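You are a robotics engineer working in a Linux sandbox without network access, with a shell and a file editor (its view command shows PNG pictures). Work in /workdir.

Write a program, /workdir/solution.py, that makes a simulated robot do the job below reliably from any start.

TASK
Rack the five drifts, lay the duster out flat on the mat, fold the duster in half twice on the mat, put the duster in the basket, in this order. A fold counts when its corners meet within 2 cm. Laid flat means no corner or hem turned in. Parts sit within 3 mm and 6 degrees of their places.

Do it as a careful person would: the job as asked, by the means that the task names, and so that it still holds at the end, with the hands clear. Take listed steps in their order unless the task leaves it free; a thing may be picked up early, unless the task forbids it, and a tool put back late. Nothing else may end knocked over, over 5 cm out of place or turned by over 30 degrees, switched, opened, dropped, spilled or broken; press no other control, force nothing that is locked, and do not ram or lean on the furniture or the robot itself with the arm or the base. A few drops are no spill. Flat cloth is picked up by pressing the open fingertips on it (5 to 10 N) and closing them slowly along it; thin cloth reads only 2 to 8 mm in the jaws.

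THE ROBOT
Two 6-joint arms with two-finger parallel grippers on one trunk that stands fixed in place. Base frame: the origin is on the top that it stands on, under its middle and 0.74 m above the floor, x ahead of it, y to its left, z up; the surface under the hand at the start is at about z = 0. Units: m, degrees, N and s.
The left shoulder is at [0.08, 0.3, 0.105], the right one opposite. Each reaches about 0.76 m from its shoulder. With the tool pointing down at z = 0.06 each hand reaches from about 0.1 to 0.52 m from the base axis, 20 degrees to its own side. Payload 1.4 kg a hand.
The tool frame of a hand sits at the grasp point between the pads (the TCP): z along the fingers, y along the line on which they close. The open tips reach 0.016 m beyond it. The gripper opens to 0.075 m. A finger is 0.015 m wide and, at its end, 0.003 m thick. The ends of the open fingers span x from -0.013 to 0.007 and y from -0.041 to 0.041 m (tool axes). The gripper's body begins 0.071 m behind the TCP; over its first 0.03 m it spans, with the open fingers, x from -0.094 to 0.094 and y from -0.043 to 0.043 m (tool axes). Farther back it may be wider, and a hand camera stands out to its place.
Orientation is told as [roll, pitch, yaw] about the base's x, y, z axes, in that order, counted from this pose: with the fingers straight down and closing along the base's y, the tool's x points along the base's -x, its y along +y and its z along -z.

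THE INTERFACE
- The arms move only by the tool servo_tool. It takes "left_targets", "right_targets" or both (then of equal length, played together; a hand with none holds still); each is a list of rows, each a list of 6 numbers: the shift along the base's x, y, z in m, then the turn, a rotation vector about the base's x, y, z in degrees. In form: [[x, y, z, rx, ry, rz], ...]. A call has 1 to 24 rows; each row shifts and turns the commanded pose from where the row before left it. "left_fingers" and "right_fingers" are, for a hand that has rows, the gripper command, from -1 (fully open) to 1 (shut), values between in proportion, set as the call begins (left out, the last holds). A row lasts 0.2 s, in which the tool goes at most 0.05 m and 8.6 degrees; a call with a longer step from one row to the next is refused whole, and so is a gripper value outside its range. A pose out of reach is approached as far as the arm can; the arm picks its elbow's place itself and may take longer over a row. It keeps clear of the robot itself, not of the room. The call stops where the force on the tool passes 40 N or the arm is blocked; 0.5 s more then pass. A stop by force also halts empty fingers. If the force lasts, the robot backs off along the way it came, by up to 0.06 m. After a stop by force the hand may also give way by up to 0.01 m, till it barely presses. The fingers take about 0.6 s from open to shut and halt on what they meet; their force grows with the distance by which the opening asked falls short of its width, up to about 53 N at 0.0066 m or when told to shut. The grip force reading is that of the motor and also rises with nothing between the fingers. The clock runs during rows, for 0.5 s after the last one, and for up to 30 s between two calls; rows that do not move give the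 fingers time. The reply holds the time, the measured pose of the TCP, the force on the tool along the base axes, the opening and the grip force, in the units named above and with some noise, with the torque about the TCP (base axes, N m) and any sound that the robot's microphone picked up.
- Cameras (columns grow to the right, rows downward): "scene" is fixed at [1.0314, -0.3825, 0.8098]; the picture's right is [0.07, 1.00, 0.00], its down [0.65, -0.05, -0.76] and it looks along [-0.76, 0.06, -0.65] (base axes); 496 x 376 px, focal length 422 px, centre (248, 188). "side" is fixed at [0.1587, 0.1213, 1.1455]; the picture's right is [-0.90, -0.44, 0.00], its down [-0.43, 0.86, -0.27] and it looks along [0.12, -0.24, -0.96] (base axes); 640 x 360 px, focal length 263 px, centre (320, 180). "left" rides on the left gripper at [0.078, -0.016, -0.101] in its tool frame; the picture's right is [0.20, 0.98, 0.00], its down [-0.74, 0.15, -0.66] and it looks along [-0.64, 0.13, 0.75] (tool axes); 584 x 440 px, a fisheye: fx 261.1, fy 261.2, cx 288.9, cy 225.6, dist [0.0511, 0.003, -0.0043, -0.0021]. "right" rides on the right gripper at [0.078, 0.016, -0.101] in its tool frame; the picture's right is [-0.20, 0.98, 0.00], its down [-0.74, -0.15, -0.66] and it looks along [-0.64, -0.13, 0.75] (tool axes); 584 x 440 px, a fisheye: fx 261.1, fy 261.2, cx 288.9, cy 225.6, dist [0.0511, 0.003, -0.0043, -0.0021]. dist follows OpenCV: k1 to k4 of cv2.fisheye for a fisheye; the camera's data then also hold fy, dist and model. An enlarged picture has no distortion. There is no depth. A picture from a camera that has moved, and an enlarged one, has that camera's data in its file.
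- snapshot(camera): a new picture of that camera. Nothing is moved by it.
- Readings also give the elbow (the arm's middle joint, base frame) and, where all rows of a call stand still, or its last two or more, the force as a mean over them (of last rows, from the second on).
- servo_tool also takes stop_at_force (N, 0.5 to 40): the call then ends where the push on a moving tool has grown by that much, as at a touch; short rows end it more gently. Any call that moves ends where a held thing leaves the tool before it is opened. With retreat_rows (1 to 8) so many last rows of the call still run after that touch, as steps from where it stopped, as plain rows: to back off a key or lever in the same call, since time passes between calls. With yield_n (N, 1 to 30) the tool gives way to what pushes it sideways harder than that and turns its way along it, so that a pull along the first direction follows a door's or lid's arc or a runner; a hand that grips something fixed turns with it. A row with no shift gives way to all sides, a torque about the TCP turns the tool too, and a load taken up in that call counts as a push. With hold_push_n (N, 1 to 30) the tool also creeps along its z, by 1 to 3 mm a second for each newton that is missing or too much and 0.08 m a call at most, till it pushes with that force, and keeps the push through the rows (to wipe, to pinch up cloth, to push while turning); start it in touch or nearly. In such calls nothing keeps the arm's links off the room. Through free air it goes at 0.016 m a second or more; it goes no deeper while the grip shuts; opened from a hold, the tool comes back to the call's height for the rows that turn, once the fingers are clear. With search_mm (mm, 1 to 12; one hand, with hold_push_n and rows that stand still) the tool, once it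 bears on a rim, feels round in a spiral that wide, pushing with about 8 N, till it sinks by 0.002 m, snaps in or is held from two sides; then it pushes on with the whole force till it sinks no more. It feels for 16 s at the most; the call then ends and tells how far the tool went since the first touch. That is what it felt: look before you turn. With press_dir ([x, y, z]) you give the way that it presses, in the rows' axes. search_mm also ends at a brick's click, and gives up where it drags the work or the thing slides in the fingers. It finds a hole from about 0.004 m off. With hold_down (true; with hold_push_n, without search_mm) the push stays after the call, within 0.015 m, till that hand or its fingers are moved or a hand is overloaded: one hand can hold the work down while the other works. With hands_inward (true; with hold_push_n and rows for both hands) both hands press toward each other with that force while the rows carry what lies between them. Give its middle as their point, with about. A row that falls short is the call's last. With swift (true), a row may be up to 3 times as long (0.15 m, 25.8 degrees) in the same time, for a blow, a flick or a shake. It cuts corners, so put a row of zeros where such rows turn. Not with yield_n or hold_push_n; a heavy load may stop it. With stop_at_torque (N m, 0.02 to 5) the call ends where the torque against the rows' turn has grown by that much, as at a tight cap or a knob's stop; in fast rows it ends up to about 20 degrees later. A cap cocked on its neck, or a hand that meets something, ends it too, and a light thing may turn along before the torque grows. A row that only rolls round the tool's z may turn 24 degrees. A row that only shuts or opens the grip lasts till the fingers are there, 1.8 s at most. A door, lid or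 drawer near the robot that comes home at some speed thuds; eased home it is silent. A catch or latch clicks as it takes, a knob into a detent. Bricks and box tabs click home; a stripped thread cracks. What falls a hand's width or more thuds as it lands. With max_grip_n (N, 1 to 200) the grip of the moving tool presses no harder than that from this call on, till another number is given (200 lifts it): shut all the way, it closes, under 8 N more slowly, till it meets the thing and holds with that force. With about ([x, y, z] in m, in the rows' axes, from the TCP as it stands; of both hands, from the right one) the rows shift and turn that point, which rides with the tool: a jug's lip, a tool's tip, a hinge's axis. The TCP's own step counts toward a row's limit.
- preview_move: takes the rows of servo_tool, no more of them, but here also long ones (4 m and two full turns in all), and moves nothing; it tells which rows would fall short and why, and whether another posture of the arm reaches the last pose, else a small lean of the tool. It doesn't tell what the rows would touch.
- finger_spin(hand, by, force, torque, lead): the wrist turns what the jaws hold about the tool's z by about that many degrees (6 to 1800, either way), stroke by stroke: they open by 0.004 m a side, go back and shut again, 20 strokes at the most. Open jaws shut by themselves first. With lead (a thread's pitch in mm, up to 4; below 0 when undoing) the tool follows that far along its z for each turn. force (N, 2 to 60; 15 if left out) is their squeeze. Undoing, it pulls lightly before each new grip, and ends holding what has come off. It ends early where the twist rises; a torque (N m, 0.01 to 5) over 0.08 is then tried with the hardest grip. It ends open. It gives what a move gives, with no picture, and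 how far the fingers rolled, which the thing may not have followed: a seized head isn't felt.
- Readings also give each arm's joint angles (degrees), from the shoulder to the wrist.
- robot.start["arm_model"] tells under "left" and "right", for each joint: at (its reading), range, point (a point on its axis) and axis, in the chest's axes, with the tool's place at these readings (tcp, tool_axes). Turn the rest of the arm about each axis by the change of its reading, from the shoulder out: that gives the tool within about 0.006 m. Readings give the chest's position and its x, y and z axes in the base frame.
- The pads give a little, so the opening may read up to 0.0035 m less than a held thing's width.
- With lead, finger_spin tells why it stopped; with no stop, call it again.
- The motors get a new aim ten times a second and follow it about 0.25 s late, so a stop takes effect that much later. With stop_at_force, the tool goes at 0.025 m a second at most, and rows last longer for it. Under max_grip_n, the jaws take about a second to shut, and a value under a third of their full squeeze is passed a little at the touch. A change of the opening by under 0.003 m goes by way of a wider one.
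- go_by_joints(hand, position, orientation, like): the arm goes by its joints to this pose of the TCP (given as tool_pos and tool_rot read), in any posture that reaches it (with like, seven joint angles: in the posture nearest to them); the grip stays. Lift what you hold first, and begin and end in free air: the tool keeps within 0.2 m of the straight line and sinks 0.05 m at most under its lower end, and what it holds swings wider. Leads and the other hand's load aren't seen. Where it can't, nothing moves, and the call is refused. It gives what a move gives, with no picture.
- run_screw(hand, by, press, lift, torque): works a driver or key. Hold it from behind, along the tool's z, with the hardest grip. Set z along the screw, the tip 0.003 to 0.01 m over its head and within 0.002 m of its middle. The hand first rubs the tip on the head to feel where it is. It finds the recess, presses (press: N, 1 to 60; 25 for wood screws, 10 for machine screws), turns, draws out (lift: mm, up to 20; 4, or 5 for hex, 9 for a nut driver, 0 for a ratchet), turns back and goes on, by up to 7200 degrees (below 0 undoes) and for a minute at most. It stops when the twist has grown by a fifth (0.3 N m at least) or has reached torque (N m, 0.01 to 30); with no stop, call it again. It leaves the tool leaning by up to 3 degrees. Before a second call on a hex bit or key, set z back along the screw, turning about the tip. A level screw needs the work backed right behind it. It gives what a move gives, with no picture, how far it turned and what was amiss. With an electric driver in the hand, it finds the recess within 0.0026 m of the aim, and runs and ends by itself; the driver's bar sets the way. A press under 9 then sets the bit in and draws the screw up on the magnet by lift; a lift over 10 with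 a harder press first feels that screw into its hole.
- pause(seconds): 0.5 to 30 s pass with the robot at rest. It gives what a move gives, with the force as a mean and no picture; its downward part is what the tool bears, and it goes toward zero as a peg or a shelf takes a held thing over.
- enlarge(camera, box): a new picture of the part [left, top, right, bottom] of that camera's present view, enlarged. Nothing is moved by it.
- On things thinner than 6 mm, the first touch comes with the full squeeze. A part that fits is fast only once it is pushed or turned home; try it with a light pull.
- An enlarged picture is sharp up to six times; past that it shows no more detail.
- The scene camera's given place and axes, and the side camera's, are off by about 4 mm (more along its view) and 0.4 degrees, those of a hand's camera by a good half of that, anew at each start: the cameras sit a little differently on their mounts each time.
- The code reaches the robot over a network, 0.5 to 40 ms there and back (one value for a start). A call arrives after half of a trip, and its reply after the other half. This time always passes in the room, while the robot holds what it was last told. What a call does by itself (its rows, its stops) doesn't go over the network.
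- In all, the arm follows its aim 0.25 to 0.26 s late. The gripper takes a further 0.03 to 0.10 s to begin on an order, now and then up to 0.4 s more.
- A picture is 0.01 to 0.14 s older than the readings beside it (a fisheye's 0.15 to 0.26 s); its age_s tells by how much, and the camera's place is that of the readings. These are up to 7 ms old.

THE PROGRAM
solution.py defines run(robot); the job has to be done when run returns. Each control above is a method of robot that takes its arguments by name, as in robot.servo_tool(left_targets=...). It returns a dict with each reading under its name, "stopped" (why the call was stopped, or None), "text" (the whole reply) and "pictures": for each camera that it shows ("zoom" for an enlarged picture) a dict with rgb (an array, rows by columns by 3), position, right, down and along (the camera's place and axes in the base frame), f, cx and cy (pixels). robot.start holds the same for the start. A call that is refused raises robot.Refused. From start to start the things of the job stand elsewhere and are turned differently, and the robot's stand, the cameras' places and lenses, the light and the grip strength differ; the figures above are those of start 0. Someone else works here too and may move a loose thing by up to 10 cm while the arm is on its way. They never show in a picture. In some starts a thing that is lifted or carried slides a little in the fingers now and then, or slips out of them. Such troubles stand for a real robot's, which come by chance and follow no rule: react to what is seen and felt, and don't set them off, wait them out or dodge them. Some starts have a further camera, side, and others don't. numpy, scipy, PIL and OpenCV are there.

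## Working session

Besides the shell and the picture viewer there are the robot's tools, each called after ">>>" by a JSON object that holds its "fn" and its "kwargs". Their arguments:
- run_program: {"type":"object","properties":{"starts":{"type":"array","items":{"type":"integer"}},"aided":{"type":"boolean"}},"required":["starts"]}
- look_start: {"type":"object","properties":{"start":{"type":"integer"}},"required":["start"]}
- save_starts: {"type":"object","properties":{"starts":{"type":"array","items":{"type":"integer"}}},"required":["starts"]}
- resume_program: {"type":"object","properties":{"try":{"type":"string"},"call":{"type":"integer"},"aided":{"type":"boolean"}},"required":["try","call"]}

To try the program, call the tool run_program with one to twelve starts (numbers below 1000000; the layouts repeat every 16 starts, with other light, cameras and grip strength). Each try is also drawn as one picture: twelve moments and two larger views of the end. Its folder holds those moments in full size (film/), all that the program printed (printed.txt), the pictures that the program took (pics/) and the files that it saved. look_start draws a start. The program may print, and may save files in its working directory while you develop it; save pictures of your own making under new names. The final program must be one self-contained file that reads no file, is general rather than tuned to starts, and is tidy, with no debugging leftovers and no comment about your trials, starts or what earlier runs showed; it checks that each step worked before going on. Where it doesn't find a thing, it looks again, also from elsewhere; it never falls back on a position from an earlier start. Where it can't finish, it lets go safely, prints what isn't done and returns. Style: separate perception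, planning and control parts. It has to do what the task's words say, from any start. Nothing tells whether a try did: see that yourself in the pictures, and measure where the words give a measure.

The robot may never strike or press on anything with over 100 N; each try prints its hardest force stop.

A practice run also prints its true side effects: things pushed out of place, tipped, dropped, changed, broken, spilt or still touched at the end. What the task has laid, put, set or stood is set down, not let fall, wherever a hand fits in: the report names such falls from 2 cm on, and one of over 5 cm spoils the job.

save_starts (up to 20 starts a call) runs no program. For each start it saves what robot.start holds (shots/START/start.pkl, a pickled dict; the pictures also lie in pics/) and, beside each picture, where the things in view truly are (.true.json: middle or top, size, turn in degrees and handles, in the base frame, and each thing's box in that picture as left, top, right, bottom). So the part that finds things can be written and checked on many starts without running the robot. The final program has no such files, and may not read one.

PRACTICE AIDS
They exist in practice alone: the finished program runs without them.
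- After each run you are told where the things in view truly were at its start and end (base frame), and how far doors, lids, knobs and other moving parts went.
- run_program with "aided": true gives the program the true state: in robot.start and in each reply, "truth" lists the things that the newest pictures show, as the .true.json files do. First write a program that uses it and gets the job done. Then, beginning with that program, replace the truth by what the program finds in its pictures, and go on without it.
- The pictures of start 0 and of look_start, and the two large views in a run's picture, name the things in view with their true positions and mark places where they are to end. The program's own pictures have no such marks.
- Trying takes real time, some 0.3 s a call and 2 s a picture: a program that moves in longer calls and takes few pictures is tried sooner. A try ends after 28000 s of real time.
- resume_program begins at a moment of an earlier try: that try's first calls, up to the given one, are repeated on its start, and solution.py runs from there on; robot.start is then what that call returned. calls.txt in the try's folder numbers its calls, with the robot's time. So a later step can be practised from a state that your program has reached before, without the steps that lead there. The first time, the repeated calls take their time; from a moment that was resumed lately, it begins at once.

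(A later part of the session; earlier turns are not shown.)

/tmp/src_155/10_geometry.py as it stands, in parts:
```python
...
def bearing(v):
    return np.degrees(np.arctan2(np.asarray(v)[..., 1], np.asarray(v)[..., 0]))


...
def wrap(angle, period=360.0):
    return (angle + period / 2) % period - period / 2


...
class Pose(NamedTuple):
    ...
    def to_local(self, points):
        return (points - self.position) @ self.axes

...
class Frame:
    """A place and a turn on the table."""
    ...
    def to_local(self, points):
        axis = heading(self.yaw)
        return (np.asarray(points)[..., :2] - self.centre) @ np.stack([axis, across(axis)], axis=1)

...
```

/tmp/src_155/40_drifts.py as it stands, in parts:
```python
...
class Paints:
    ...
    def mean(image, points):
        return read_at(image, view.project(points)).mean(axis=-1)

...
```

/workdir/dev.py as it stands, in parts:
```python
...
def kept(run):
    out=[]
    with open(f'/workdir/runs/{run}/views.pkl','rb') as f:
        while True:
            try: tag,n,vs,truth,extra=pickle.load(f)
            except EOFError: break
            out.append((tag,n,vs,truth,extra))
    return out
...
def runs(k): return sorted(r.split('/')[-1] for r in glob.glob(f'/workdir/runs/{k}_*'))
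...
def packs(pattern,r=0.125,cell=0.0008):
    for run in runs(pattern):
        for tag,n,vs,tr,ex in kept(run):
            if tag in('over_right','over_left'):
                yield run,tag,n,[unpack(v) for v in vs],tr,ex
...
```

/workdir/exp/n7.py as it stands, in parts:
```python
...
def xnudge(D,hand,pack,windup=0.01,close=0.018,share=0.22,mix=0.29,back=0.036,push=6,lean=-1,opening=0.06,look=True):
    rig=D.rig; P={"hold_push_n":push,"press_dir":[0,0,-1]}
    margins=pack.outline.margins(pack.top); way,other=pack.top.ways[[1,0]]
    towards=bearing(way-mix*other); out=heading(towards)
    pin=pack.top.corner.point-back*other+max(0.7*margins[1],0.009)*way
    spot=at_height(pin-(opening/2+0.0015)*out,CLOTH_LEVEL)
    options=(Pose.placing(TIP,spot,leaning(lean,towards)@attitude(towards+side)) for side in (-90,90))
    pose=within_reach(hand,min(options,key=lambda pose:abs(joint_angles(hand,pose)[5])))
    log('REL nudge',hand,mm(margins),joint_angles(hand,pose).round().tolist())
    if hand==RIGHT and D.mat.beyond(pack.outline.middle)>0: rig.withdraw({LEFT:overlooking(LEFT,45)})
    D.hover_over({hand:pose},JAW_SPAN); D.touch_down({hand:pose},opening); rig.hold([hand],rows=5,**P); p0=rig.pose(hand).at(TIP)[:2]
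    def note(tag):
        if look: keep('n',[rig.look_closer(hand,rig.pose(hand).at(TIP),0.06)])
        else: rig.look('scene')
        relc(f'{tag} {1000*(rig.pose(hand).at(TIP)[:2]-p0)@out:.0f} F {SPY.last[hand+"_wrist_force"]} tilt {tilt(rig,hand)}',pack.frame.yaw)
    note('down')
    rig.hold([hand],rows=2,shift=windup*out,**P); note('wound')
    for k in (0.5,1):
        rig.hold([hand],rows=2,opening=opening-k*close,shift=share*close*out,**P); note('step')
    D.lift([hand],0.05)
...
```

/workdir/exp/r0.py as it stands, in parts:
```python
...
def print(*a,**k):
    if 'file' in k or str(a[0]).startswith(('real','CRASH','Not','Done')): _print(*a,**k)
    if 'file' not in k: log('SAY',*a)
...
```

```bash
cd /workdir; cat rl; ./rl 4 380; cat /tmp/q2.txt | cut -c1-170
```

```text
#!/bin/bash
# ./rl [cols w] : REL log and film of the last run
cd /workdir; r=$(ls -d runs/*_start* | tail -1); date +%T
grep -E "REL|SAY|OVER|Trace|Error|STOP|SCOOPED|press" $r/log.txt | sed -E 's/^\[[0-9]+s //; s/REL //; s/ AC-BD \S+//; s/(SCOOPED [0-9.]+).*/\1/' | cut -c1-170
python3 -c "
from dev import *
film('${r:5}',${1:-4},${2:-400})"
09:55:29
#9] basket gap 22 B [-4,3,1] C [-5,17,0] D [4,1,2] D-C [9,-17,2] max 19
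#9] basket {'name': 'basket', 'centre': [0.259, 0.119, 0.02], 'size': [0.23, 0.23, 0.04], 'yaw': 99.0, 'tilt': 0, 'foot_top_z': [0.0, 0.04]}
#9] nudge left [0.0, 11.9] [44.0, 28.0, 94.0, 59.0, 89.0, -26.0]
#16]   press {'left': ([318.1, 69.8, 10.9], 10.6, -1.1)}
#18] down 0 F [1.2, -0.1, 10.6] tilt -1.1 B [-4,4,1] C [-5,18,0] D [4,3,1] D-C [9,-16,1] max 19
#19]   press {'left': ([319.9, 71.6, 11.1], 5.7, -1.1)}
#21] wound 2 F [-2.5, 0.8, 5.7] tilt -1.1 B [-4,4,1] C [-5,18,0] D [4,3,0] D-C [9,-16,0] max 19
#24] step 5 F [-3.3, 1.1, 5.1] tilt -1.3 B [-4,4,1] C [-2,12,0] D [5,4,7] D-C [7,-9,7] max 13
#27] step 7 F [-3.8, 1.7, 6.0] tilt -1.4 B [-3,1,0] C [-1,4,1] D [5,2,16] D-C [6,-2,15] max 18
#33] basket gap 15 B [-2,3,0] C [-3,14,0] D [6,3,8] D-C [8,-11,8] max 16
#33] nudge right [0.0, 11.4] [59.0, 58.0, 42.0, 81.0, 89.0, -56.0]
#42]   press {'right': ([325.1, 83.0, 9.9], 5.9, 1.1)}
#44] down 0 F [1.3, 2.3, 5.9] tilt 1.1 B [-1,3,0] C [-2,14,0] D [7,2,5] D-C [9,-13,5] max 16
#45]   press {'right': ([335.3, 90.4, 11.0], 1.4, -0.2)}
#47] wound 12 F [-4.0, -5.4, 1.4] tilt -0.2 B [-2,3,0] C [-4,15,0] D [7,3,4] D-C [10,-12,4] max 16
#50] step 15 F [-3.4, -3.7, 1.8] tilt 0.2 B [-1,3,0] C [0,10,0] D [7,-1,6] D-C [7,-11,6] max 15
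#53] step 18 F [-2.6, -1.3, 4.9] tilt 0.0 B [-3,2,0] C [1,5,2] D [9,-8,12] D-C [8,-13,10] max 19
#61] basket gap 12 B [-2,3,0] C [2,7,0] D [7,-4,10] D-C [5,-11,10] max 16
#61] SAY real 86 cpu 5
141 122 45 yaw 1 area 0.51 | [0,-5] true [2,-5,-11] z 15 back -2 h 11 | [0,-5] true [2,-2,-8] z 12 back 1 h 8
142 122 33 yaw 0 area 0.52 | [0,-8] true [-1,-8,-10] z 14 back 0 h 9 | [0,-8] true [1,-8,-4] z 8 back 0 h 9
143 122 38 yaw 0 area 0.51 | [0,-8] true [0,-8,-11] z 15 back -3 h 11 | [0,-8] true [1,-17,-2] z 6 back -1 h 8
144 154 421 yaw -2 area 0.51 | [2,-1] true [-16,11,-5] z 13 back -12 h 14 | [1,-1] true [-1,-5,-12] z 16 back -2 h 16
144 154 697 yaw -3 area 0.52 | [3,-2] true [2,1,-1] z 12 back -10 h 12 | [1,-2] true [2,4,-11] z 15 back -2 h 7
144 155 274 yaw -1 area 0.52 | [2,-3] true [-1,-3,-2] z 14 back -10 h 13 | [1,-3] true [-1,2,-11] z 15 back -1 h 6
144 156 425 yaw 3 area 0.5 | [0,-5] true [1,-5,-8] z 14 back -18 h 8 | [1,-5] true [2,-1,-7] z 11 back -6 h 4
144 156 691 yaw 1 area 0.51 | [3,4] true [-7,8,-6] z 23 back -20 h 17 | [2,4] true [14,-14,-4] z 8 back -8 h 3
144 157 364 yaw -1 area 0.49 | [1,-11] true [-2,-13,-2] z 6 back -6 h 4 | [0,-11] true [8,73,-15] z 20 back -19 h 6
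144 158 356 yaw 1 area 0.51 | [0,4] true [15,-5,-3] z 17 back -16 h 11 | [0,4] true [-2,6,-3] z 18 back 1 h 8
144 160 378 yaw -3 area 0.51 | [0,3] true [1,-2,-4] z 8 back 0 h 7 | [0,3] true [0,2,-2] z 6 back 2 h 4
144 161 380 yaw -2 area 0.52 | [2,-1] true [-1,-1,-4] z 8 back -9 h 5 | [1,-1] true [-2,6,-1] z 5 back -1 h 5
144 161 586 yaw 0 area 0.52 | [2,-7] true [-14,-13,0] z 6 back -20 h 6 | [2,-7] true [-1,12,-1] z 9 back -2 h 9
144 162 375 yaw -2 area 0.51 | [3,0] true [1,0,-2] z 6 back -21 h 6 | [1,0] true [-5,4,-1] z 5 back -1 h 5
144 163 300 yaw -2 area 0.51 | [0,3] true [-1,-1,-2] z 6 back -22 h 5 | [0,3] true [-2,7,-5] z 14 back 3 h 9
144 163 516 yaw -4 area 0.51 | [1,10] true [-10,8,-1] z 16 back -23 h 18 | [1,10] true [-17,8,-1] z 5 back 3 h 6
144 164 448 yaw -1 area 0.52 | [0,-7] true [2,-11,-11] z 20 back -6 h 12 | [0,-7] true [4,15,-1] z 13 back 1 h 11
144 164 698 yaw 0 area 0.51 | [2,-3] true [-1,-2,-4] z 13 back -14 h 11 | [1,-3] true [6,1,-9] z 18 back -1 h 7
144 166 527 yaw 1 area 0.52 | [2,4] true [5,-5,-16] z 20 back -12 h 12 | [2,4] true [0,-6,-2] z 7 back -1 h 7
149 146 85 yaw 0 area 0.52 | [3,-2] true [2,5,-14] z 18 back -9 h 12 | [2,-2] true [-2,4,-5] z 9 back -2 h 6
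155 167 400 yaw 4 area 0.5 | [0,3] true [-2,5,-12] z 26 back -9 h 18 | [0,3] true [4,-3,0] z 4 back -12 h 5
155 168 428 yaw -1 area 0.51 | [0,2] true [-2,-2,-1] z 12 back -9 h 11 | [0,2] true [2,2,-2] z 6 back 2 h 0
155 169 478 yaw -3 area 0.52 | [3,-2] true [0,0,-4] z 12 back -15 h 10 | [1,-2] true [-2,0,-1] z 5 back -1 h 6
155 170 446 yaw -2 area 0.52 | [3,1] true [2,2,-1] z 5 back -8 h 5 | [3,1] true [0,3,-2] z 7 back -2 h 6
155 171 462 yaw 3 area 0.52 | [0,3] true [1,-3,-8] z 12 back -10 h 7 | [0,3] true [0,2,-10] z 14 back 3 h 5
155 173 345 yaw -1 area 0.52 | [2,1] true [1,2,-4] z 8 back -13 h 7 | [2,1] true [-1,4,-2] z 6 back 0 h 5
155 174 334 yaw 0 area 0.52 | [0,3] true [0,0,-2] z 9 back -10 h 7 | [0,3] true [1,1,-3] z 7 back 2 h 6
155 176 282 yaw 1 area 0.52 | [2,-3] true [-1,-5,-3] z 8 back -12 h 9 | [1,-3] true [0,-1,-9] z 13 back -1 h 5
155 177 381 yaw -1 area 0.52 | [0,5] true [-1,1,-4] z 8 back -11 h 8 | [0,5] true [-2,2,-5] z 9 back 4 h 7
155 178 305 yaw 0 area 0.52 | [0,5] true [-13,17,-8] z 14 back -5 h 13 | [0,5] true [-2,6,-1] z 5 back 2 h 4
158 179 537 yaw -1 area 0.52 | [0,6] true [1,5,-9] z 13 back -12 h 15 | [0,6] true [-4,8,0] z 4 back 1 h 8
158 180 605 yaw -1 area 0.52 | [0,5] true [2,2,-11] z 15 back -6 h 13 | [0,5] true [3,12,-12] z 16 back 2 h 4
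158 181 352 yaw -1 area 0.51 | [0,3] true [1,0,-5] z 9 back -11 h 9 | [0,3] true [-1,2,-1] z 5 back 1 h 6
158 182 390 yaw 1 area 0.5 | [0,3] true [-1,-2,-1] z 5 back -17 h 0 | [0,3] true [-1,0,-3] z 7 back 2 h 6
158 183 422 yaw 0 area 0.51 | [2,-1] true [0,1,-2] z 8 back -22 h 6 | [2,-1] true [-3,1,-2] z 11 back 1 h 8
158 184 362 yaw -1 area 0.52 | [3,0] true [-1,2,-2] z 12 back -4 h 12 | [2,0] true [-2,8,-1] z 5 back -1 h 7
158 185 376 yaw -3 area 0.53 | [3,9] true [-3,-16,0] z 4 back -10 h 4 | [2,9] true [35,-15,0] z 4 back 2 h 4
158 186 416 yaw -1 area 0.51 | [0,4] true [2,1,0] z 6 back -16 h 6 | [0,4] true [7,15,-9] z 19 back 0 h 9
158 187 419 yaw 0 area 0.53 | [0,6] true [1,5,-1] z 5 back -4 h 6 | [0,6] true [-1,5,-2] z 6 back 2 h 5
158 188 558 yaw 6 area 0.5 | [-1,9] true [0,-11,0] z 4 back -14 h 0 | [-1,9] true [10,11,-2] z 6 back -7 h 4
158 190 295 yaw 1 area 0.5 | [0,2] true [0,2,-2] z 12 back -15 h 9 | [0,2] true [-1,2,-2] z 6 back 1 h 5
158 191 385 yaw 3 area 0.5 | [2,-1] true [1,0,-4] z 11 back -20 h 0 | [2,-1] true [-1,2,-4] z 8 back -4 h 4
```

View /workdir/my/m.png

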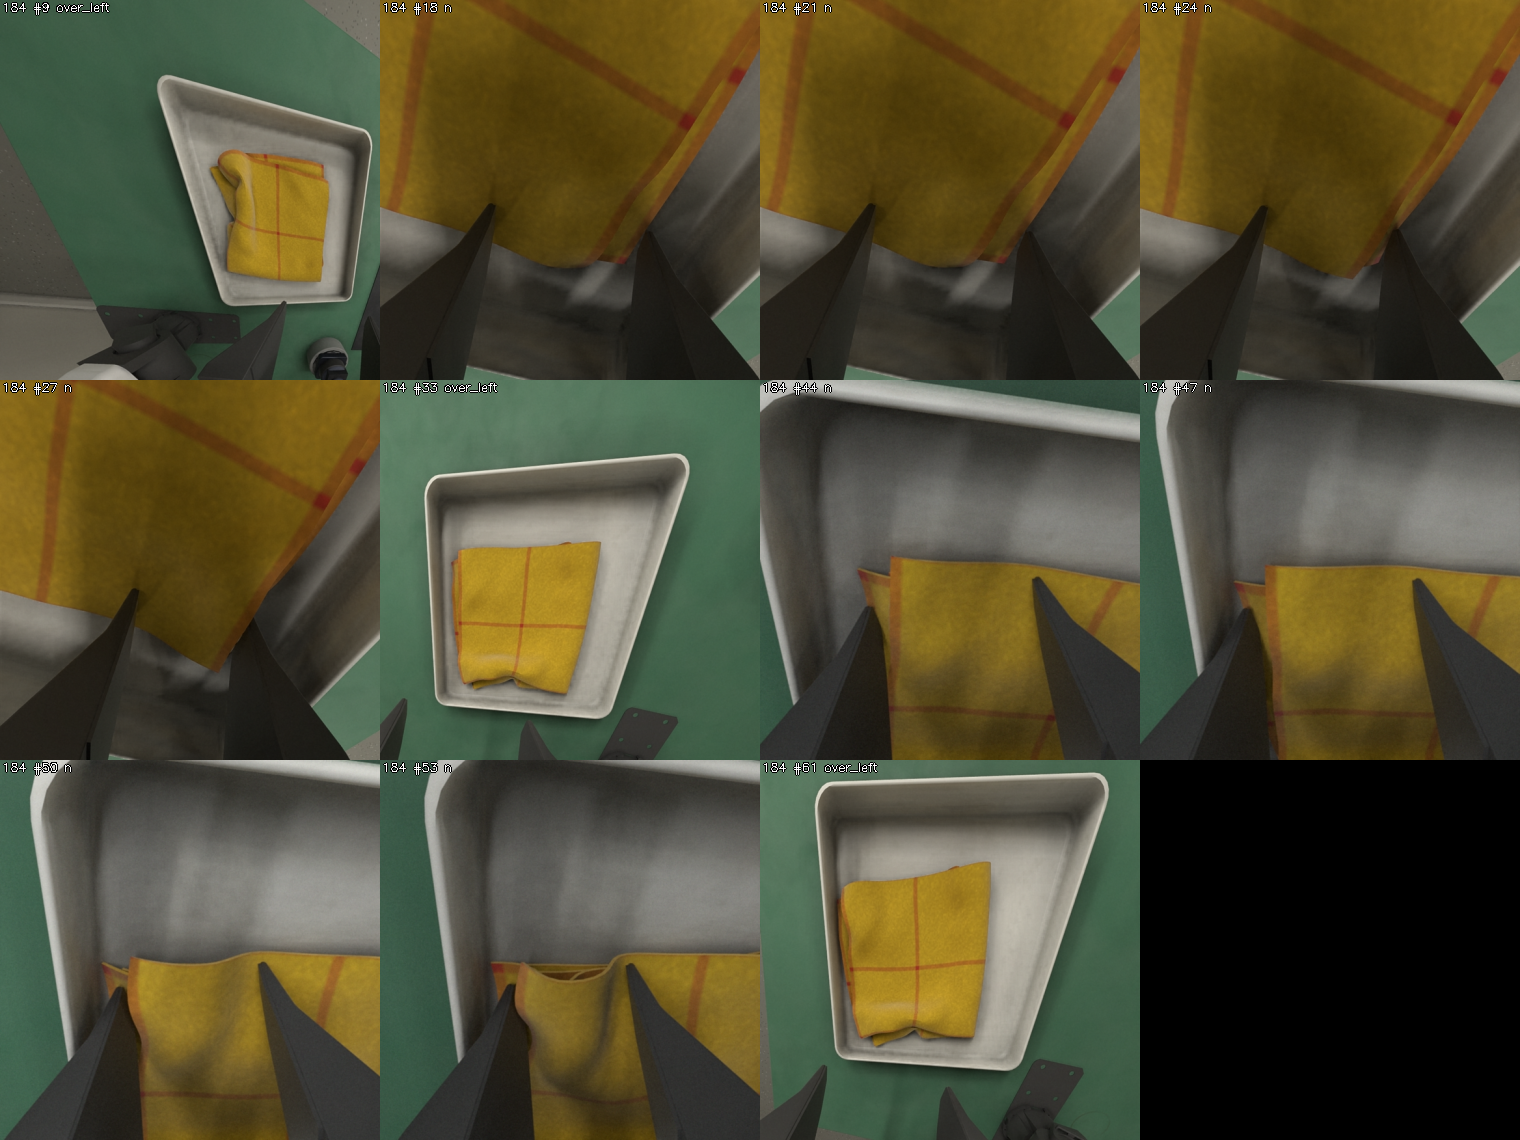

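```bash
cd /workdir && cat /tmp/q1.txt | cut -c1-150; python3 - <<'E'
from dev import *
for run,tag,n,views,tr,ex in packs('15[0-8]'):
    if tag=='over_left' and 'basket' in tr:
        b=Frame(np.array(tr['basket']['centre'][:2]),wrap(tr['basket']['yaw']+15,90)-15); c=np.array(tr['duster']['own_corners']).mean(axis=0)[:2]; m=np.array(tr['duster']['centre'][:2])
        print(run,n,b.centre,b.yaw,'mid',(1000*b.to_local(m)).round(),'corner',(1000*b.to_local(c)).round(),'bearing',round(bearing(b.to_local(c)-b.to_local(m))))
E
```

```text
154 146 r 9 gap 26 back [3,5,-5,-5] mar [0,17] ang 92 B [-6,5] C [-16,11] D [-3,-8] max 26
154 146 r 25 gap 22 back [5,5,-2,-4] mar [0,11] ang 89 B [-6,4] C [-17,9] D [-5,-3] max 21
154 146 r 41 gap 25 back [6,3,-1,-4] mar [0,10] ang 87 B [-5,4] C [-18,9] D [-2,-3] max 25
154 146 l 71 gap 18 back [-3,2,-1,-4] mar [4,8] ang 91 B [-8,5] C [-12,10] D [-10,-1] max 21
155 167 r 462 gap 26 back [7,5,-2,-4] mar [0,9] ang 93 B [-11,9] C [2,10] D [7,-10] max 27
155 167 l 489 gap 14 back [-6,-1,-6,-6] mar [2,13] ang 90 B [-18,74] C [4,71] D [5,49] max 76
155 167 l 505 gap 13 back [-5,-2,-6,-3] mar [1,11] ang 90 B [-17,72] C [4,68] D [6,48] max 74
155 168 r 491 gap 33 back [13,5,-2,-3] mar [0,15] ang 93 B [-17,12] C [1,4] D [8,-10] max 33
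155 168 r 507 gap 30 back [10,1,1,-2] mar [0,8] ang 90 B [-16,11] C [4,3] D [7,-7] max 30
155 168 l 536 gap 29 back [7,-1,0,1] mar [0,8] ang 89 B [-20,8] C [7,1] D [10,-11] max 36
155 169 r 531 gap 29 back [9,13,-10,-20] mar [0,20] ang 96 B [-3,6] C [-8,18] D [6,-4] max 26
155 169 r 546 gap 24 back [13,8,-5,-19] mar [0,14] ang 85 B [-4,7] C [-11,23] D [0,5] max 25
155 169 r 560 gap 23 back [11,8,-4,-19] mar [0,10] ang 84 B [-7,9] C [-10,23] D [0,6] max 25
155 169 l 588 gap 26 back [13,2,-14,-15] mar [0,22] ang 89 B [-6,-3] C [11,7] D [22,-13] max 30
155 169 l 603 gap 21 back [16,3,-12,-12] mar [0,12] ang 85 B [-5,-4] C [6,7] D [18,-11] max 24
155 169 l 619 gap 23 back [16,3,-12,-11] mar [0,13] ang 87 B [-6,-4] C [7,6] D [19,-12] max 25
155 170 r 486 gap 22 back [11,6,-9,-6] mar [0,15] ang 91 B [-8,5] C [-4,4] D [9,-8] max 22
155 170 r 502 gap 13 back [11,5,-4,-6] mar [0,10] ang 87 B [-8,6] C [-3,3] D [5,-4] max 16
155 170 l 530 gap 18 back [-2,1,-3,-12] mar [5,6] ang 88 B [-16,9] C [-15,8] D [-10,2] max 19
155 171 r 504 gap 39 back [18,7,-9,-2] mar [1,19] ang 93 B [-11,9] C [2,0] D [15,-15] max 37
155 171 r 519 gap 22 back [17,4,-4,-3] mar [0,13] ang 88 B [-10,8] C [-3,5] D [13,-10] max 31
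155 171 r 534 gap 25 back [17,2,-2,-2] mar [0,9] ang 87 B [-10,8] C [-5,7] D [11,-7] max 29
155 171 l 562 gap 34 back [11,-3,-6,-3] mar [2,13] ang 89 B [-10,9] C [13,3] D [16,-12] max 35
155 171 l 578 gap 30 back [11,-2,-6,-1] mar [0,10] ang 89 B [-8,6] C [11,3] D [14,-11] max 30
155 173 r 387 gap 27 back [17,13,-1,-7] mar [0,15] ang 93 B [-9,7] C [-6,17] D [11,-1] max 25
155 173 r 401 gap 25 back [19,11,-1,-4] mar [0,12] ang 91 B [-9,6] C [-7,16] D [10,2] max 25
155 173 r 417 gap 29 back [17,10,0,-3] mar [0,14] ang 90 B [-7,5] C [-1,17] D [18,1] max 26
155 174 r 394 gap 25 back [8,2,-1,-2] mar [0,13] ang 91 B [-16,13] C [-10,13] D [5,-4] max 27
155 174 r 410 gap 22 back [10,0,5,-1] mar [0,10] ang 86 B [-17,14] C [-10,13] D [1,2] max 23
155 174 l 447 gap 17 back [-7,-7,-7,-8] mar [5,15] ang 91 B [-18,11] C [2,9] D [-11,-8] max 21
155 174 l 462 gap 18 back [-9,-6,-5,-6] mar [5,12] ang 91 B [-17,9] C [3,7] D [-11,-7] max 21
155 174 l 476 gap 18 back [-8,-4,-5,-6] mar [5,11] ang 92 B [-17,10] C [3,8] D [-12,-6] max 20
155 176 r 336 gap 21 back [9,6,-4,-5] mar [0,16] ang 93 B [-7,9] C [-6,12] D [6,-2] max 19
155 176 r 350 gap 16 back [8,5,-3,-6] mar [0,10] ang 90 B [-7,10] C [-7,15] D [0,3] max 17
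155 176 l 390 gap 19 back [-1,1,-4,-6] mar [2,16] ang 91 B [-10,14] C [-7,14] D [-2,-2] max 18
155 176 l 404 gap 16 back [1,0,-3,-6] mar [0,9] ang 88 B [-7,10] C [-7,13] D [-4,-3] max 16
155 177 r 439 gap 49 back [20,16,-3,-7] mar [0,15] ang 96 B [-22,17] C [5,6] D [16,-9] max 47
155 177 r 455 gap 42 back [17,13,-1,-10] mar [0,12] ang 91 B [-18,17] C [5,8] D [15,-6] max 41
155 177 r 472 gap 37 back [16,13,-1,-6] mar [0,8] ang 92 B [-17,17] C [5,9] D [13,-2] max 36
155 177 l 500 gap 37 back [5,1,-3,-6] mar [0,11] ang 92 B [-20,16] C [1,7] D [8,-5] max 36
155 178 r 356 gap 40 back [21,10,-6,-6] mar [1,16] ang 93 B [-8,5] C [3,12] D [13,-16] max 30
155 178 r 372 gap 30 back [19,6,-1,-4] mar [0,10] ang 90 B [-7,6] C [7,13] D [13,-9] max 25
156 146 r 9 gap 26 back [3,5,-5,-6] mar [0,17] ang 92 B [-6,5] C [-16,11] D [-3,-8] max 26
156 146 r 23 gap 10 back [2,5,-2,-4] mar [0,7] ang 91 B [-6,6] C [-12,6] D [-4,-5] max 21
156 146 r 41 gap 4 back [4,6,0,-2] mar [0,5] ang 89 B [-5,5] C [-12,10] D [-5,6] max 21
157 146 r 9 gap 23 back [3,5,-5,-6] mar [0,16] ang 92 B [-6,5] C [-16,11] D [-3,-8] max 26
157 146 r 27 gap 12 back [4,5,1,-3] mar [3,6] ang 89 B [-6,5] C [-14,11] D [-9,7] max 18
157 146 r 45 gap 20 back [3,5,2,-3] mar [5,3] ang 87 B [-6,6] C [-18,14] D [-12,14] max 24
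158 179 r 612 gap 23 back [20,9,2,0] mar [0,10] ang 92 B [-13,7] C [7,14] D [15,-12] max 38
158 179 r 629 gap 22 back [21,8,4,1] mar [0,6] ang 91 B [-13,6] C [12,12] D [17,-12] max 40
158 180 r 647 gap 37 back [16,4,-11,-4] mar [0,22] ang 93 B [-8,3] C [0,9] D [21,-17] max 36
158 180 r 662 gap 24 back [13,0,-4,-2] mar [1,11] ang 89 B [-7,3] C [3,10] D [18,-9] max 29
158 180 r 679 gap 24 back [11,0,1,1] mar [1,9] ang 89 B [-6,6] C [2,14] D [14,-2] max 24
158 180 r 696 gap 19 back [8,0,1,2] mar [1,3] ang 88 B [-7,6] C [0,19] D [9,8] max 19
158 180 l 724 gap 17 back [-3,1,1,-1] mar [2,7] ang 89 B [-11,8] C [-9,22] D [-2,5] max 23
158 181 r 399 gap 27 back [16,15,-1,3] mar [0,13] ang 103 B [-14,10] C [-4,12] D [15,-5] max 33
158 181 r 416 gap 23 back [13,15,5,4] mar [0,10] ang 101 B [-13,11] C [-5,18] D [12,2] max 27
158 181 r 432 gap 23 back [10,14,5,6] mar [0,7] ang 101 B [-14,11] C [-7,22] D [8,8] max 23
158 182 r 467 gap 24 back [14,0,-2,-6] mar [0,13] ang 90 B [-18,11] C [-2,8] D [15,-6] max 37
158 182 r 484 gap 15 back [7,0,5,-4] mar [0,3] ang 89 B [-17,13] C [-3,11] D [8,6] max 26
158 182 r 517 gap 13 back [2,-1,3,-4] mar [0,7] ang 89 B [-12,12] C [3,9] D [12,2] max 26
158 182 l 552 gap 21 back [10,-14,-4,-17] mar [0,13] ang 79 B [-19,4] C [1,4] D [14,-14] max 38
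158 182 l 570 gap 19 back [1,-6,-6,-5] mar [1,9] ang 92 B [-18,8] C [1,7] D [10,-9] max 34
158 182 l 588 gap 18 back [1,-3,-5,-5] mar [0,8] ang 91 B [-18,7] C [1,6] D [9,-8] max 32
158 183 r 447 gap 2 back [25,13,-3,1] mar [0,3] ang 94 B [3,1] C [-27,-14] D [17,-3] max 45
158 183 l 475 gap 2 back [18,10,-8,1] mar [0,6] ang 90 B [-2,3] C [-25,-4] D [33,-6] max 57
158 184 r 389 gap 22 back [11,4,-9,-6] mar [0,18] ang 91 B [3,-6] C [-2,8] D [9,-11] max 22
158 184 r 405 gap 24 back [8,3,-4,-3] mar [0,14] ang 90 B [-1,4] C [-5,18] D [4,1] max 19
158 184 r 422 gap 12 back [6,2,-3,-2] mar [0,8] ang 89 B [-2,5] C [-5,18] D [0,8] max 19
158 184 l 451 gap 20 back [-3,-1,-5,-7] mar [0,14] ang 90 B [-4,3] C [-5,17] D [4,1] max 19
158 184 l 466 gap 20 back [-1,-1,-5,-7] mar [0,11] ang 87 B [-2,4] C [-3,18] D [5,0] max 20
158 184 l 483 gap 21 back [1,-1,-6,-5] mar [0,14] ang 88 B [-2,3] C [-4,18] D [4,0] max 20
158 184 l 499 gap 19 back [0,-1,-6,-6] mar [0,12] ang 87 B [-2,4] C [-2,14] D [4,0] max 16
158 185 r 428 gap 36 back [23,1,-14,1] mar [0,26] ang 94 B [34,-1] C [26,14] D [45,-13] max 47
158 185 r 445 gap 23 back [17,-2,-5,2] mar [0,15] ang 90 B [34,-3] C [25,16] D [38,-2] max 38
158 185 r 462 gap 20 back [16,-2,0,3] mar [0,13] ang 89 B [34,-4] C [23,22] D [34,5] max 35
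158 185 r 479 gap 20 back [14,-2,-2,4] mar [0,13] ang 89 B [34,-4] C [23,24] D [34,8] max 35
158 186 r 479 gap 43 back [30,17,-2,-4] mar [0,16] ang 96 B [-21,5] C [1,12] D [4,-23] max 37
158 186 r 495 gap 34 back [27,11,3,0] mar [0,11] ang 91 B [-21,7] C [2,19] D [7,-2] max 30
158 186 r 512 gap 32 back [23,12,4,4] mar [0,8] ang 92 B [-22,7] C [2,22] D [5,3] max 28
158 186 r 529 gap 36 back [20,13,5,7] mar [0,8] ang 92 B [-22,9] C [2,24] D [5,6] max 28
158 187 r 502 gap 35 back [20,22,-3,-15] mar [0,15] ang 98 B [-17,11] C [0,20] D [14,-12] max 39
158 187 r 518 gap 22 back [17,21,4,-12] mar [0,9] ang 97 B [-17,12] C [2,21] D [10,1] max 29
158 187 r 533 gap 21 back [17,24,3,-10] mar [0,8] ang 99 B [-18,13] C [3,22] D [11,3] max 31
158 187 r 549 gap 19 back [16,23,4,-11] mar [0,7] ang 98 B [-17,13] C [4,21] D [12,4] max 30
158 188 r 648 gap 99 back [13,2,1,-6] mar [0,33] ang 89 B [-28,13] C [-30,41] D [1,-5] max 56
158 190 r 356 gap 32 back [7,-1,-9,-2] mar [2,16] ang 91 B [-11,7] C [0,-3] D [10,-14] max 31
158 190 r 373 gap 13 back [3,0,-3,0] mar [1,7] ang 91 B [-11,4] C [-2,-3] D [3,-7] max 18
158 190 l 406 gap 26 back [-4,-17,-12,-20] mar [8,21] ang 78 B [-19,9] C [-14,3] D [-12,-39] max 49
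158 190 l 424 gap 24 back [-7,-15,-11,-15] mar [9,15] ang 82 B [-19,14] C [-16,8] D [-10,-31] max 46
158 190 l 444 gap 22 back [-5,-5,-6,-12] mar [7,8] ang 86 B [-17,14] C [-15,9] D [-16,-30] max 45
158 190 l 462 gap 23 back [-5,-6,-6,-9] mar [6,9] ang 87 B [-18,14] C [-16,9] D [-16,-33] max 48
158 191 r 418 gap 23 back [11,6,-12,-7] mar [0,15] ang 91 B [1,-1] C [-3,0] D [11,-15] max 21
158 191 r 435 gap 4 back [8,5,-5,-3] mar [0,6] ang 89 B [1,-2] C [-3,2] D [6,-4] max 11
158 191 l 465 gap 18 back [6,2,-11,-8] mar [0,14] ang 91 B [0,2] C [1,2] D [10,-12] max 18
158 191 l 481 gap 16 back [4,2,-11,-7] mar [0,11] ang 90 B [-2,4] C [1,3] D [7,-8] max 17
154_start146 71 [0.294 0.088] 12.0 mid [-3.  8.] corner [ 63. -71.] bearing -50
155_start167 489 [0.292 0.094] -21.0 mid [-8. 17.] corner [ 59. -43.] bearing -42
155_start167 505 [0.292 0.094] -21.0 mid [-5. 18.] corner [ 62. -41.] bearing -41
155_start168 536 [0.259 0.119] 9.0 mid [-3. 11.] corner [ 65. -66.] bearing -48
155_start169 588 [0.21  0.082] 8.0 mid [12. 16.] corner [ 86. -53.] bearing -44
155_start169 603 [0.21  0.082] 8.0 mid [13. 13.] corner [ 89. -53.] bearing -41
155_start169 619 [0.21  0.082] 8.0 mid [13. 12.] corner [ 89. -54.] bearing -41
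155_start170 530 [0.304 0.116] -13.0 mid [9. 2.] corner [ 90. -64.] bearing -39
155_start171 562 [0.289 0.095] 5.0 mid [-0.  7.] corner [ 77. -59.] bearing -40
155_start171 578 [0.289 0.095] 5.0 mid [3. 8.] corner [ 82. -56.] bearing -39
155_start174 447 [0.302 0.218] 2.0 mid [0. 2.] corner [ 62. -80.] bearing -53
155_start174 462 [0.302 0.218] 2.0 mid [3. 5.] corner [ 70. -73.] bearing -49
155_start174 476 [0.302 0.218] 2.0 mid [7. 7.] corner [ 76. -69.] bearing -48
155_start176 390 [0.241 0.1  ] -13.0 mid [ 3. 21.] corner [ 90. -38.] bearing -34
155_start176 404 [0.241 0.1  ] -13.0 mid [ 5. 18.] corner [ 96. -31.] bearing -28
155_start177 500 [0.254 0.107] -5.0 mid [1. 4.] corner [ 88. -51.] bearing -32
158_start180 724 [0.266 0.083] 12.0 mid [ 3. 22.] corner [ 76. -52.] bearing -45
158_start182 552 [0.261 0.221] -7.0 mid [ 4. 26.] corner [ 62. -52.] bearing -53
158_start182 570 [0.262 0.221] -7.0 mid [14. 29.] corner [ 77. -52.] bearing -52
158_start182 588 [0.262 0.221] -7.0 mid [23. 33.] corner [ 92. -43.] bearing -48
158_start183 475 [0.292 0.094] -21.0 mid [-1. 11.] corner [ 84. -21.] bearing -21
158_start184 451 [0.259 0.119] 9.0 mid [ 1. 14.] corner [ 73. -60.] bearing -46
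158_start184 466 [0.259 0.119] 9.0 mid [15. 16.] corner [ 91. -53.] bearing -42
158_start184 483 [0.259 0.119] 9.0 mid [20. 16.] corner [ 99. -50.] bearing -40
158_start184 499 [0.27  0.121] 10.0 mid [23. 20.] corner [102. -44.] bearing -39
158_start190 406 [0.302 0.218] 2.0 mid [ 4. -2.] corner [ 60. -85.] bearing -56
158_start190 424 [0.302 0.218] 2.0 mid [14. -3.] corner [ 76. -81.] bearing -52
158_start190 444 [0.302 0.218] 2.0 mid [21. -3.] corner [ 88. -75.] bearing -47
158_start190 462 [0.31  0.217] 3.0 mid [23. -0.] corner [ 90. -72.] bearing -47
158_start191 465 [0.25  0.217] -1.0 mid [ 3. 10.] corner [ 66. -75.] bearing -53
158_start191 481 [0.25  0.217] -1.0 mid [13. 11.] corner [ 81. -69.] bearing -50
```

```bash
cd /workdir && ./var n7 "modes=[('left',dict(windup=0,opening=0.02,close=0.01,share=0.25,back=0.02)),('left',dict(windup=0,opening=0.02,close=0.01,share=0.25,back=0.02))]"
```

```text
(no output)
```

>>> {"fn": "resume_program", "kwargs": {"try": "158_start184", "call": 451, "aided": true}}

```text
start 184: the program ran to its end; ended at 678 s after 58 calls; force stops 0; side effects: none; picture: runs/160_start184/film.png
truly, at the start (base frame, m): red bearing drift middle [0.335, -0.569, 0.025], turned -78.0 degrees; purple bearing drift middle [0.354, -0.695, 0.025], turned -18.0 degrees; blue bearing drift middle [0.277, -0.449, 0.028], turned -157.0 degrees; green bearing drift middle [0.41, -0.701, 0.025], turned 49.0 degrees; orange bearing drift middle [0.33, -0.614, 0.025], turned -172.0 degrees; duster middle [0.234, -0.252, 0.028], its own corners [[0.201, -0.309, 0.004], [0.139, -0.246, 0.004], [0.286, -0.221, 0.004], [0.314, -0.307, 0.004]], 20% lying open; mat top [0.22, -0.3, 0.003], turned 90.0 degrees; cloth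 basket top [0.259, 0.119, 0.004], turned 99.0 degrees; basket middle [0.259, 0.119, 0.02], turned 99.0 degrees; clipboard middle [-0.105, -0.72, 0.009], turned 176.0 degrees
truly, at the end (base frame, m): red bearing drift middle [0.227, -0.683, 0.033], turned 176.0 degrees; purple bearing drift middle [0.227, -0.635, 0.033], turned -31.0 degrees; blue bearing drift middle [0.227, -0.587, 0.033], turned -106.0 degrees; green bearing drift middle [0.175, -0.663, 0.033], turned 26.0 degrees; orange bearing drift middle [0.175, -0.607, 0.033], turned 167.0 degrees; duster middle [0.268, 0.128, 0.011], its own corners [[0.365, 0.076, 0.005], [0.352, 0.072, 0.005], [0.349, 0.069, 0.005], [0.351, 0.061, 0.005]], 26% lying open; mat top [0.22, -0.3, 0.003], turned 90.0 degrees; cloth basket top [0.259, 0.119, 0.004], turned 99.0 degrees; basket middle [0.259, 0.119, 0.02], turned 99.0 degrees
real 77 cpu 4
```

```bash
cd /workdir && ./rl 4 380 | grep -v press
```

```text
09:58:28
#9] basket gap 20 B [-4,3,1] C [-5,17,0] D [4,1,2] D-C [9,-17,2] max 19
#9] basket {'name': 'basket', 'centre': [0.259, 0.119, 0.02], 'size': [0.23, 0.23, 0.04], 'yaw': 99.0, 'tilt': 0, 'foot_top_z': [0.0, 0.04]}
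#9] nudge left [0.0, 10.0] [43.0, 34.0, 85.0, 62.0, 89.0, -27.0]
#18] down 0 F [0.8, -0.7, 10.0] tilt -1.2 B [-3,3,1] C [-4,17,1] D [4,-2,0] D-C [8,-20,-1] max 21
#21] wound 0 F [1.1, -1.0, 8.2] tilt -1.1 B [-3,3,1] C [-4,17,1] D [4,-2,0] D-C [8,-20,-1] max 21
#24] step 1 F [-1.7, -0.3, 5.6] tilt -1.0 B [-3,4,1] C [-3,15,1] D [3,-1,0] D-C [6,-16,-1] max 17
#27] step 2 F [-1.8, 1.7, 6.0] tilt -1.1 B [-3,3,1] C [-3,14,1] D [3,1,0] D-C [6,-13,-1] max 15
#33] basket gap 19 B [-3,3,0] C [-3,15,0] D [4,0,0] D-C [7,-16,0] max 17
#33] nudge left [0.0, 15.6] [42.0, 30.0, 90.0, 60.0, 89.0, -26.0]
#42] down 0 F [0.9, 0.7, 11.8] tilt -1.0 B [-4,3,1] C [-5,17,3] D [8,1,5] D-C [13,-16,2] max 21
#45] wound -0 F [0.5, 0.4, 10.9] tilt -1.0 B [-4,3,1] C [-5,17,3] D [8,1,5] D-C [13,-16,2] max 21
#48] step -0 F [-0.4, 0.7, 6.9] tilt -1.2 B [-4,3,0] C [-4,16,2] D [8,2,4] D-C [13,-13,2] max 19
#51] step 0 F [-0.1, 0.8, 7.0] tilt -1.2 B [-4,2,1] C [-5,14,4] D [7,2,1] D-C [12,-11,-3] max 17
#58] basket gap 20 B [-3,3,0] C [-5,17,0] D [8,1,0] D-C [13,-16,0] max 21
#58] SAY real 77 cpu 4
```

View /workdir/my/m.png

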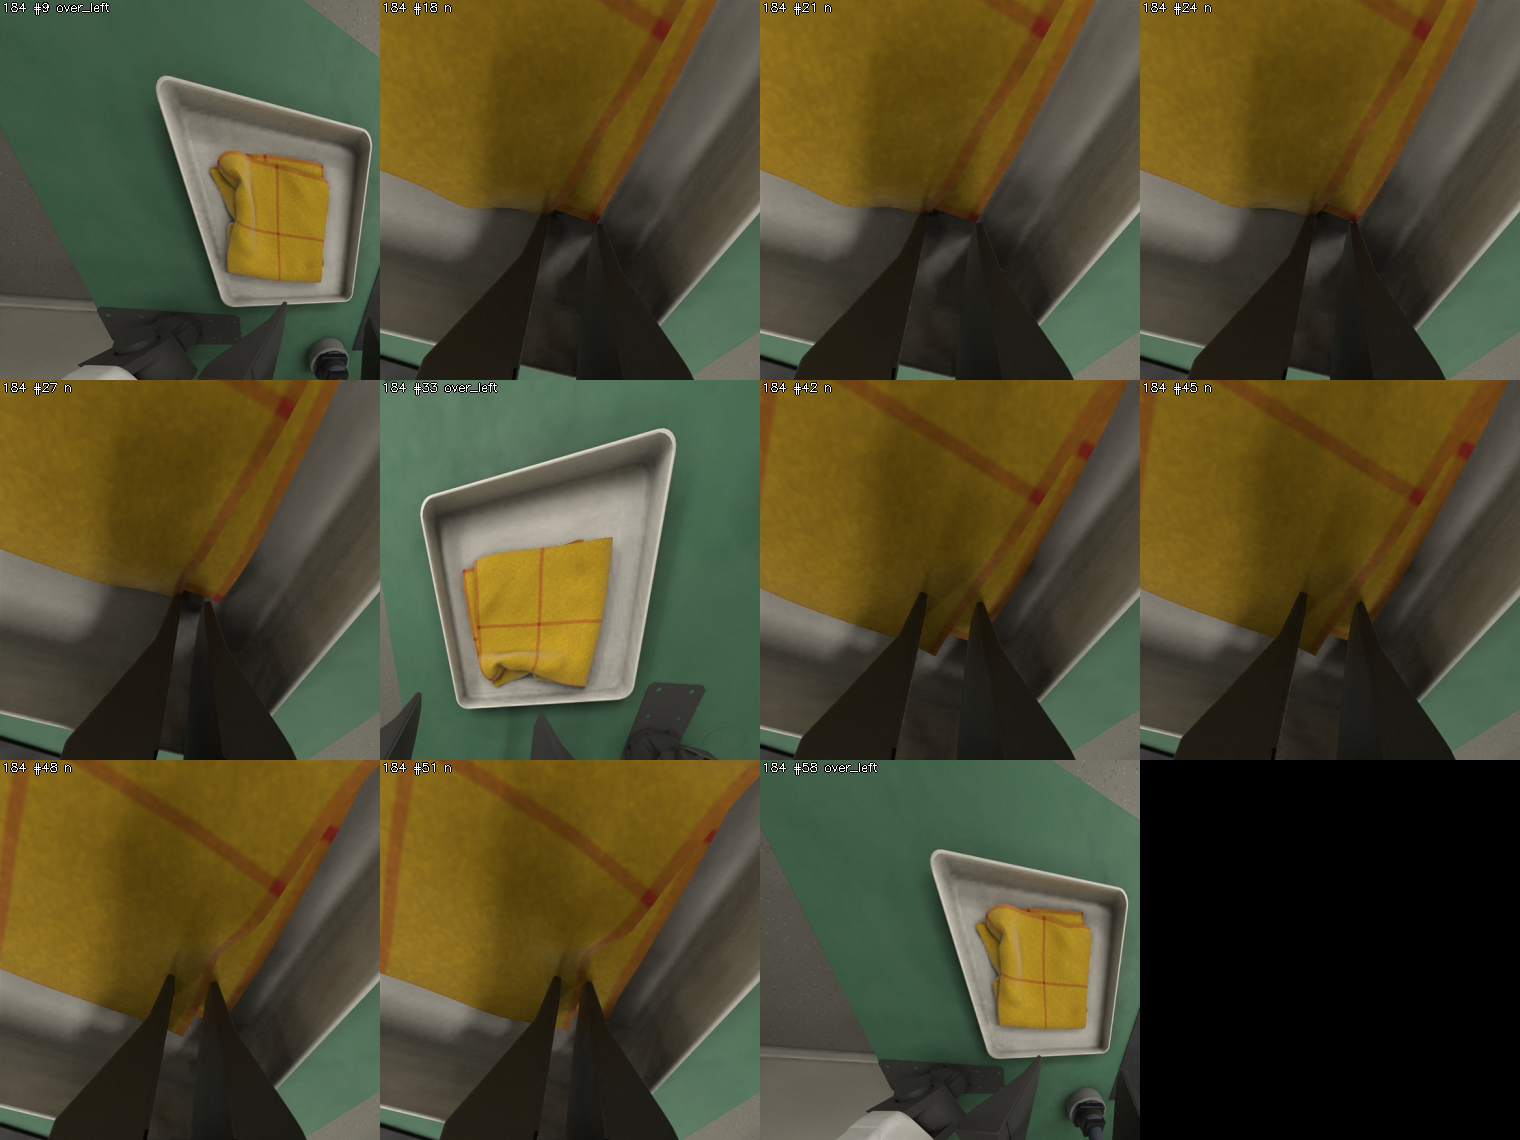

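```bash
cd /workdir && sed -i 's/max(0.7\*margins\[1\],0.009)\*way/(margins[1]-0.005)*way/' exp/n7.py && ./var n7 "modes=[('left',dict(windup=0,close=0.018,share=0,look=False)),('left',dict(windup=0,close=0.018,share=0,look=False))]"
grep -h "OPEN 1" runs/158_*/log.txt | sed 's/.*upper err//' | tr '\n' ' '
python3 - <<'E'
from dev import *
for run in runs('158')+runs('155'):
    h=None; out=[]
    for tag,n,vs,tr,ex in kept(run):
        if 'duster' not in tr: continue
        c=np.array(tr['duster']['own_corners'])
        if tag=='fold': h=c
        if tag=='over_right': i=ex['ids']['A']; out.append((1000*(c[i]-h[i])[:2]).round().astype(int).tolist())
    print(run,out)
E
```

```text
 [0.4, 7.7]  [2.2, 8.6]  [-10.4, 13.9]  [10.3, -3.1]  [10.8, -2.0]  [-0.0, -2.2]  [-10.9, 10.8]  [10.6, -3.5]  [9.8, -3.1]  [14.7, -1.7]  [-4.0, -4.3]  [-1.5, -8.6]  [33.9, -16.4]  [32.4, -4.5]  [6.9, 18.0]  [10.8, 18.9]  [9.2, 19.9]  [-10.2, -2.9]  [-9.3, -0.5]  [-18.5, 3.1]  [-26.2, 8.4]  [9.1, 4.2]  [3.7, 2.4]  [4.9, 3.5]  [6.2, 5.5]  [8.0, -4.6]  [7.7, -3.7]  [7.4, -3.1]  [-13.7, -0.1] 158_start179 [[0, 0], [0, 0]]
158_start180 [[0, 0], [0, 0], [0, 0], [0, 0]]
158_start181 [[0, 0], [0, 0], [0, 0]]
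158_start182 [[0, 0], [0, 0], [0, 0]]
158_start183 [[0, 0]]
158_start184 [[0, 0], [0, -1], [1, -1]]
158_start185 [[0, 0], [0, 0], [0, 0], [0, 0]]
158_start186 [[1, 0], [1, 0], [1, 0], [1, 0]]
158_start187 [[0, 0], [0, 0], [0, 0], [0, 0]]
158_start188 [[0, 0]]
158_start190 [[0, 0], [0, 0]]
158_start191 [[0, 0], [0, 0]]
155_start167 [[0, -2]]
155_start168 [[0, 0], [0, 0]]
155_start169 [[0, 0], [0, 0], [0, 0]]
155_start170 [[-1, -1], [-1, -1]]
155_start171 [[-2, -2], [-2, -2], [-2, -2]]
155_start172 []
155_start173 [[0, -1], [0, -1], [-1, -1]]
155_start174 [[0, 0], [0, 0]]
155_start175 []
155_start176 [[0, 0], [0, 0]]
155_start177 [[-1, -2], [-1, -2], [-1, -2]]
155_start178 [[0, -2], [0, -2]]
```

>>> {"fn": "resume_program", "kwargs": {"try": "158_start184", "call": 451, "aided": true}}

```text
start 184: the program ran to its end; ended at 676 s after 49 calls; force stops 0; side effects: none; picture: runs/161_start184/film.png
truly, at the start (base frame, m): red bearing drift middle [0.335, -0.569, 0.025], turned -78.0 degrees; purple bearing drift middle [0.354, -0.695, 0.025], turned -18.0 degrees; blue bearing drift middle [0.277, -0.449, 0.028], turned -157.0 degrees; green bearing drift middle [0.41, -0.701, 0.025], turned 49.0 degrees; orange bearing drift middle [0.33, -0.614, 0.025], turned -172.0 degrees; duster middle [0.234, -0.252, 0.028], its own corners [[0.201, -0.309, 0.004], [0.139, -0.246, 0.004], [0.286, -0.221, 0.004], [0.314, -0.307, 0.004]], 20% lying open; mat top [0.22, -0.3, 0.003], turned 90.0 degrees; cloth basket top [0.259, 0.119, 0.004], turned 99.0 degrees; basket middle [0.259, 0.119, 0.02], turned 99.0 degrees; clipboard middle [-0.105, -0.72, 0.009], turned 176.0 degrees
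truly, at the end (base frame, m): red bearing drift middle [0.227, -0.683, 0.033], turned 176.0 degrees; purple bearing drift middle [0.227, -0.635, 0.033], turned -31.0 degrees; blue bearing drift middle [0.227, -0.587, 0.033], turned -106.0 degrees; green bearing drift middle [0.175, -0.663, 0.033], turned 26.0 degrees; orange bearing drift middle [0.175, -0.607, 0.033], turned 167.0 degrees; duster middle [0.268, 0.131, 0.011], its own corners [[0.359, 0.076, 0.005], [0.353, 0.078, 0.005], [0.35, 0.075, 0.005], [0.351, 0.071, 0.015]], 25% lying open; mat top [0.22, -0.3, 0.003], turned 90.0 degrees; cloth basket top [0.259, 0.119, 0.004], turned 99.0 degrees; basket middle [0.259, 0.119, 0.02], turned 99.0 degrees
real 83 cpu 4
```

```bash
cd /workdir && ./rl 3 420 | grep -v press
```

```text
10:01:40
#9] basket gap 22 B [-4,3,1] C [-5,17,0] D [4,1,2] D-C [9,-17,2] max 19
#9] basket {'name': 'basket', 'centre': [0.259, 0.119, 0.02], 'size': [0.23, 0.23, 0.04], 'yaw': 99.0, 'tilt': 0, 'foot_top_z': [0.0, 0.04]}
#9] nudge left [0.0, 13.1] [44.0, 27.0, 95.0, 58.0, 89.0, -26.0]
#17] down 0 F [1.1, -0.9, 10.9] tilt -1.0 B [-3,4,0] C [-5,18,0] D [4,2,0] D-C [9,-17,0] max 19
#19] wound -0 F [0.7, -0.2, 9.3] tilt -1.0 B [-4,3,0] C [-5,17,0] D [4,2,0] D-C [9,-16,0] max 18
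#21] step -0 F [1.1, -0.4, 6.1] tilt -0.9 B [-3,3,0] C [-3,12,0] D [5,2,8] D-C [8,-11,8] max 16
#23] step -1 F [0.1, -0.6, 5.8] tilt -0.8 B [-2,1,0] C [1,3,2] D [1,1,16] D-C [0,-2,14] max 16
#29] basket gap 12 B [-2,4,0] C [-3,11,0] D [3,2,10] D-C [6,-10,10] max 15
#29] nudge left [0.0, 10.9] [43.0, 27.0, 95.0, 58.0, 89.0, -24.0]
#37] down 0 F [0.5, -0.3, 9.0] tilt -1.0 B [-2,4,0] C [-2,14,0] D [5,1,5] D-C [7,-13,5] max 16
#39] wound 0 F [0.0, -0.6, 8.9] tilt -1.0 B [-2,4,0] C [-2,14,0] D [5,1,5] D-C [7,-13,5] max 16
#41] step -0 F [1.4, 0.0, 8.3] tilt -1.1 B [-2,1,0] C [2,6,0] D [4,0,10] D-C [2,-5,10] max 12
#43] step 0 F [0.1, -1.5, 8.2] tilt -1.0 B [-3,1,0] C [2,3,1] D [2,-2,21] D-C [-1,-5,20] max 22
#49] basket gap 12 B [-2,3,0] C [1,9,0] D [4,0,10] D-C [4,-9,10] max 14
#49] SAY real 83 cpu 4
```

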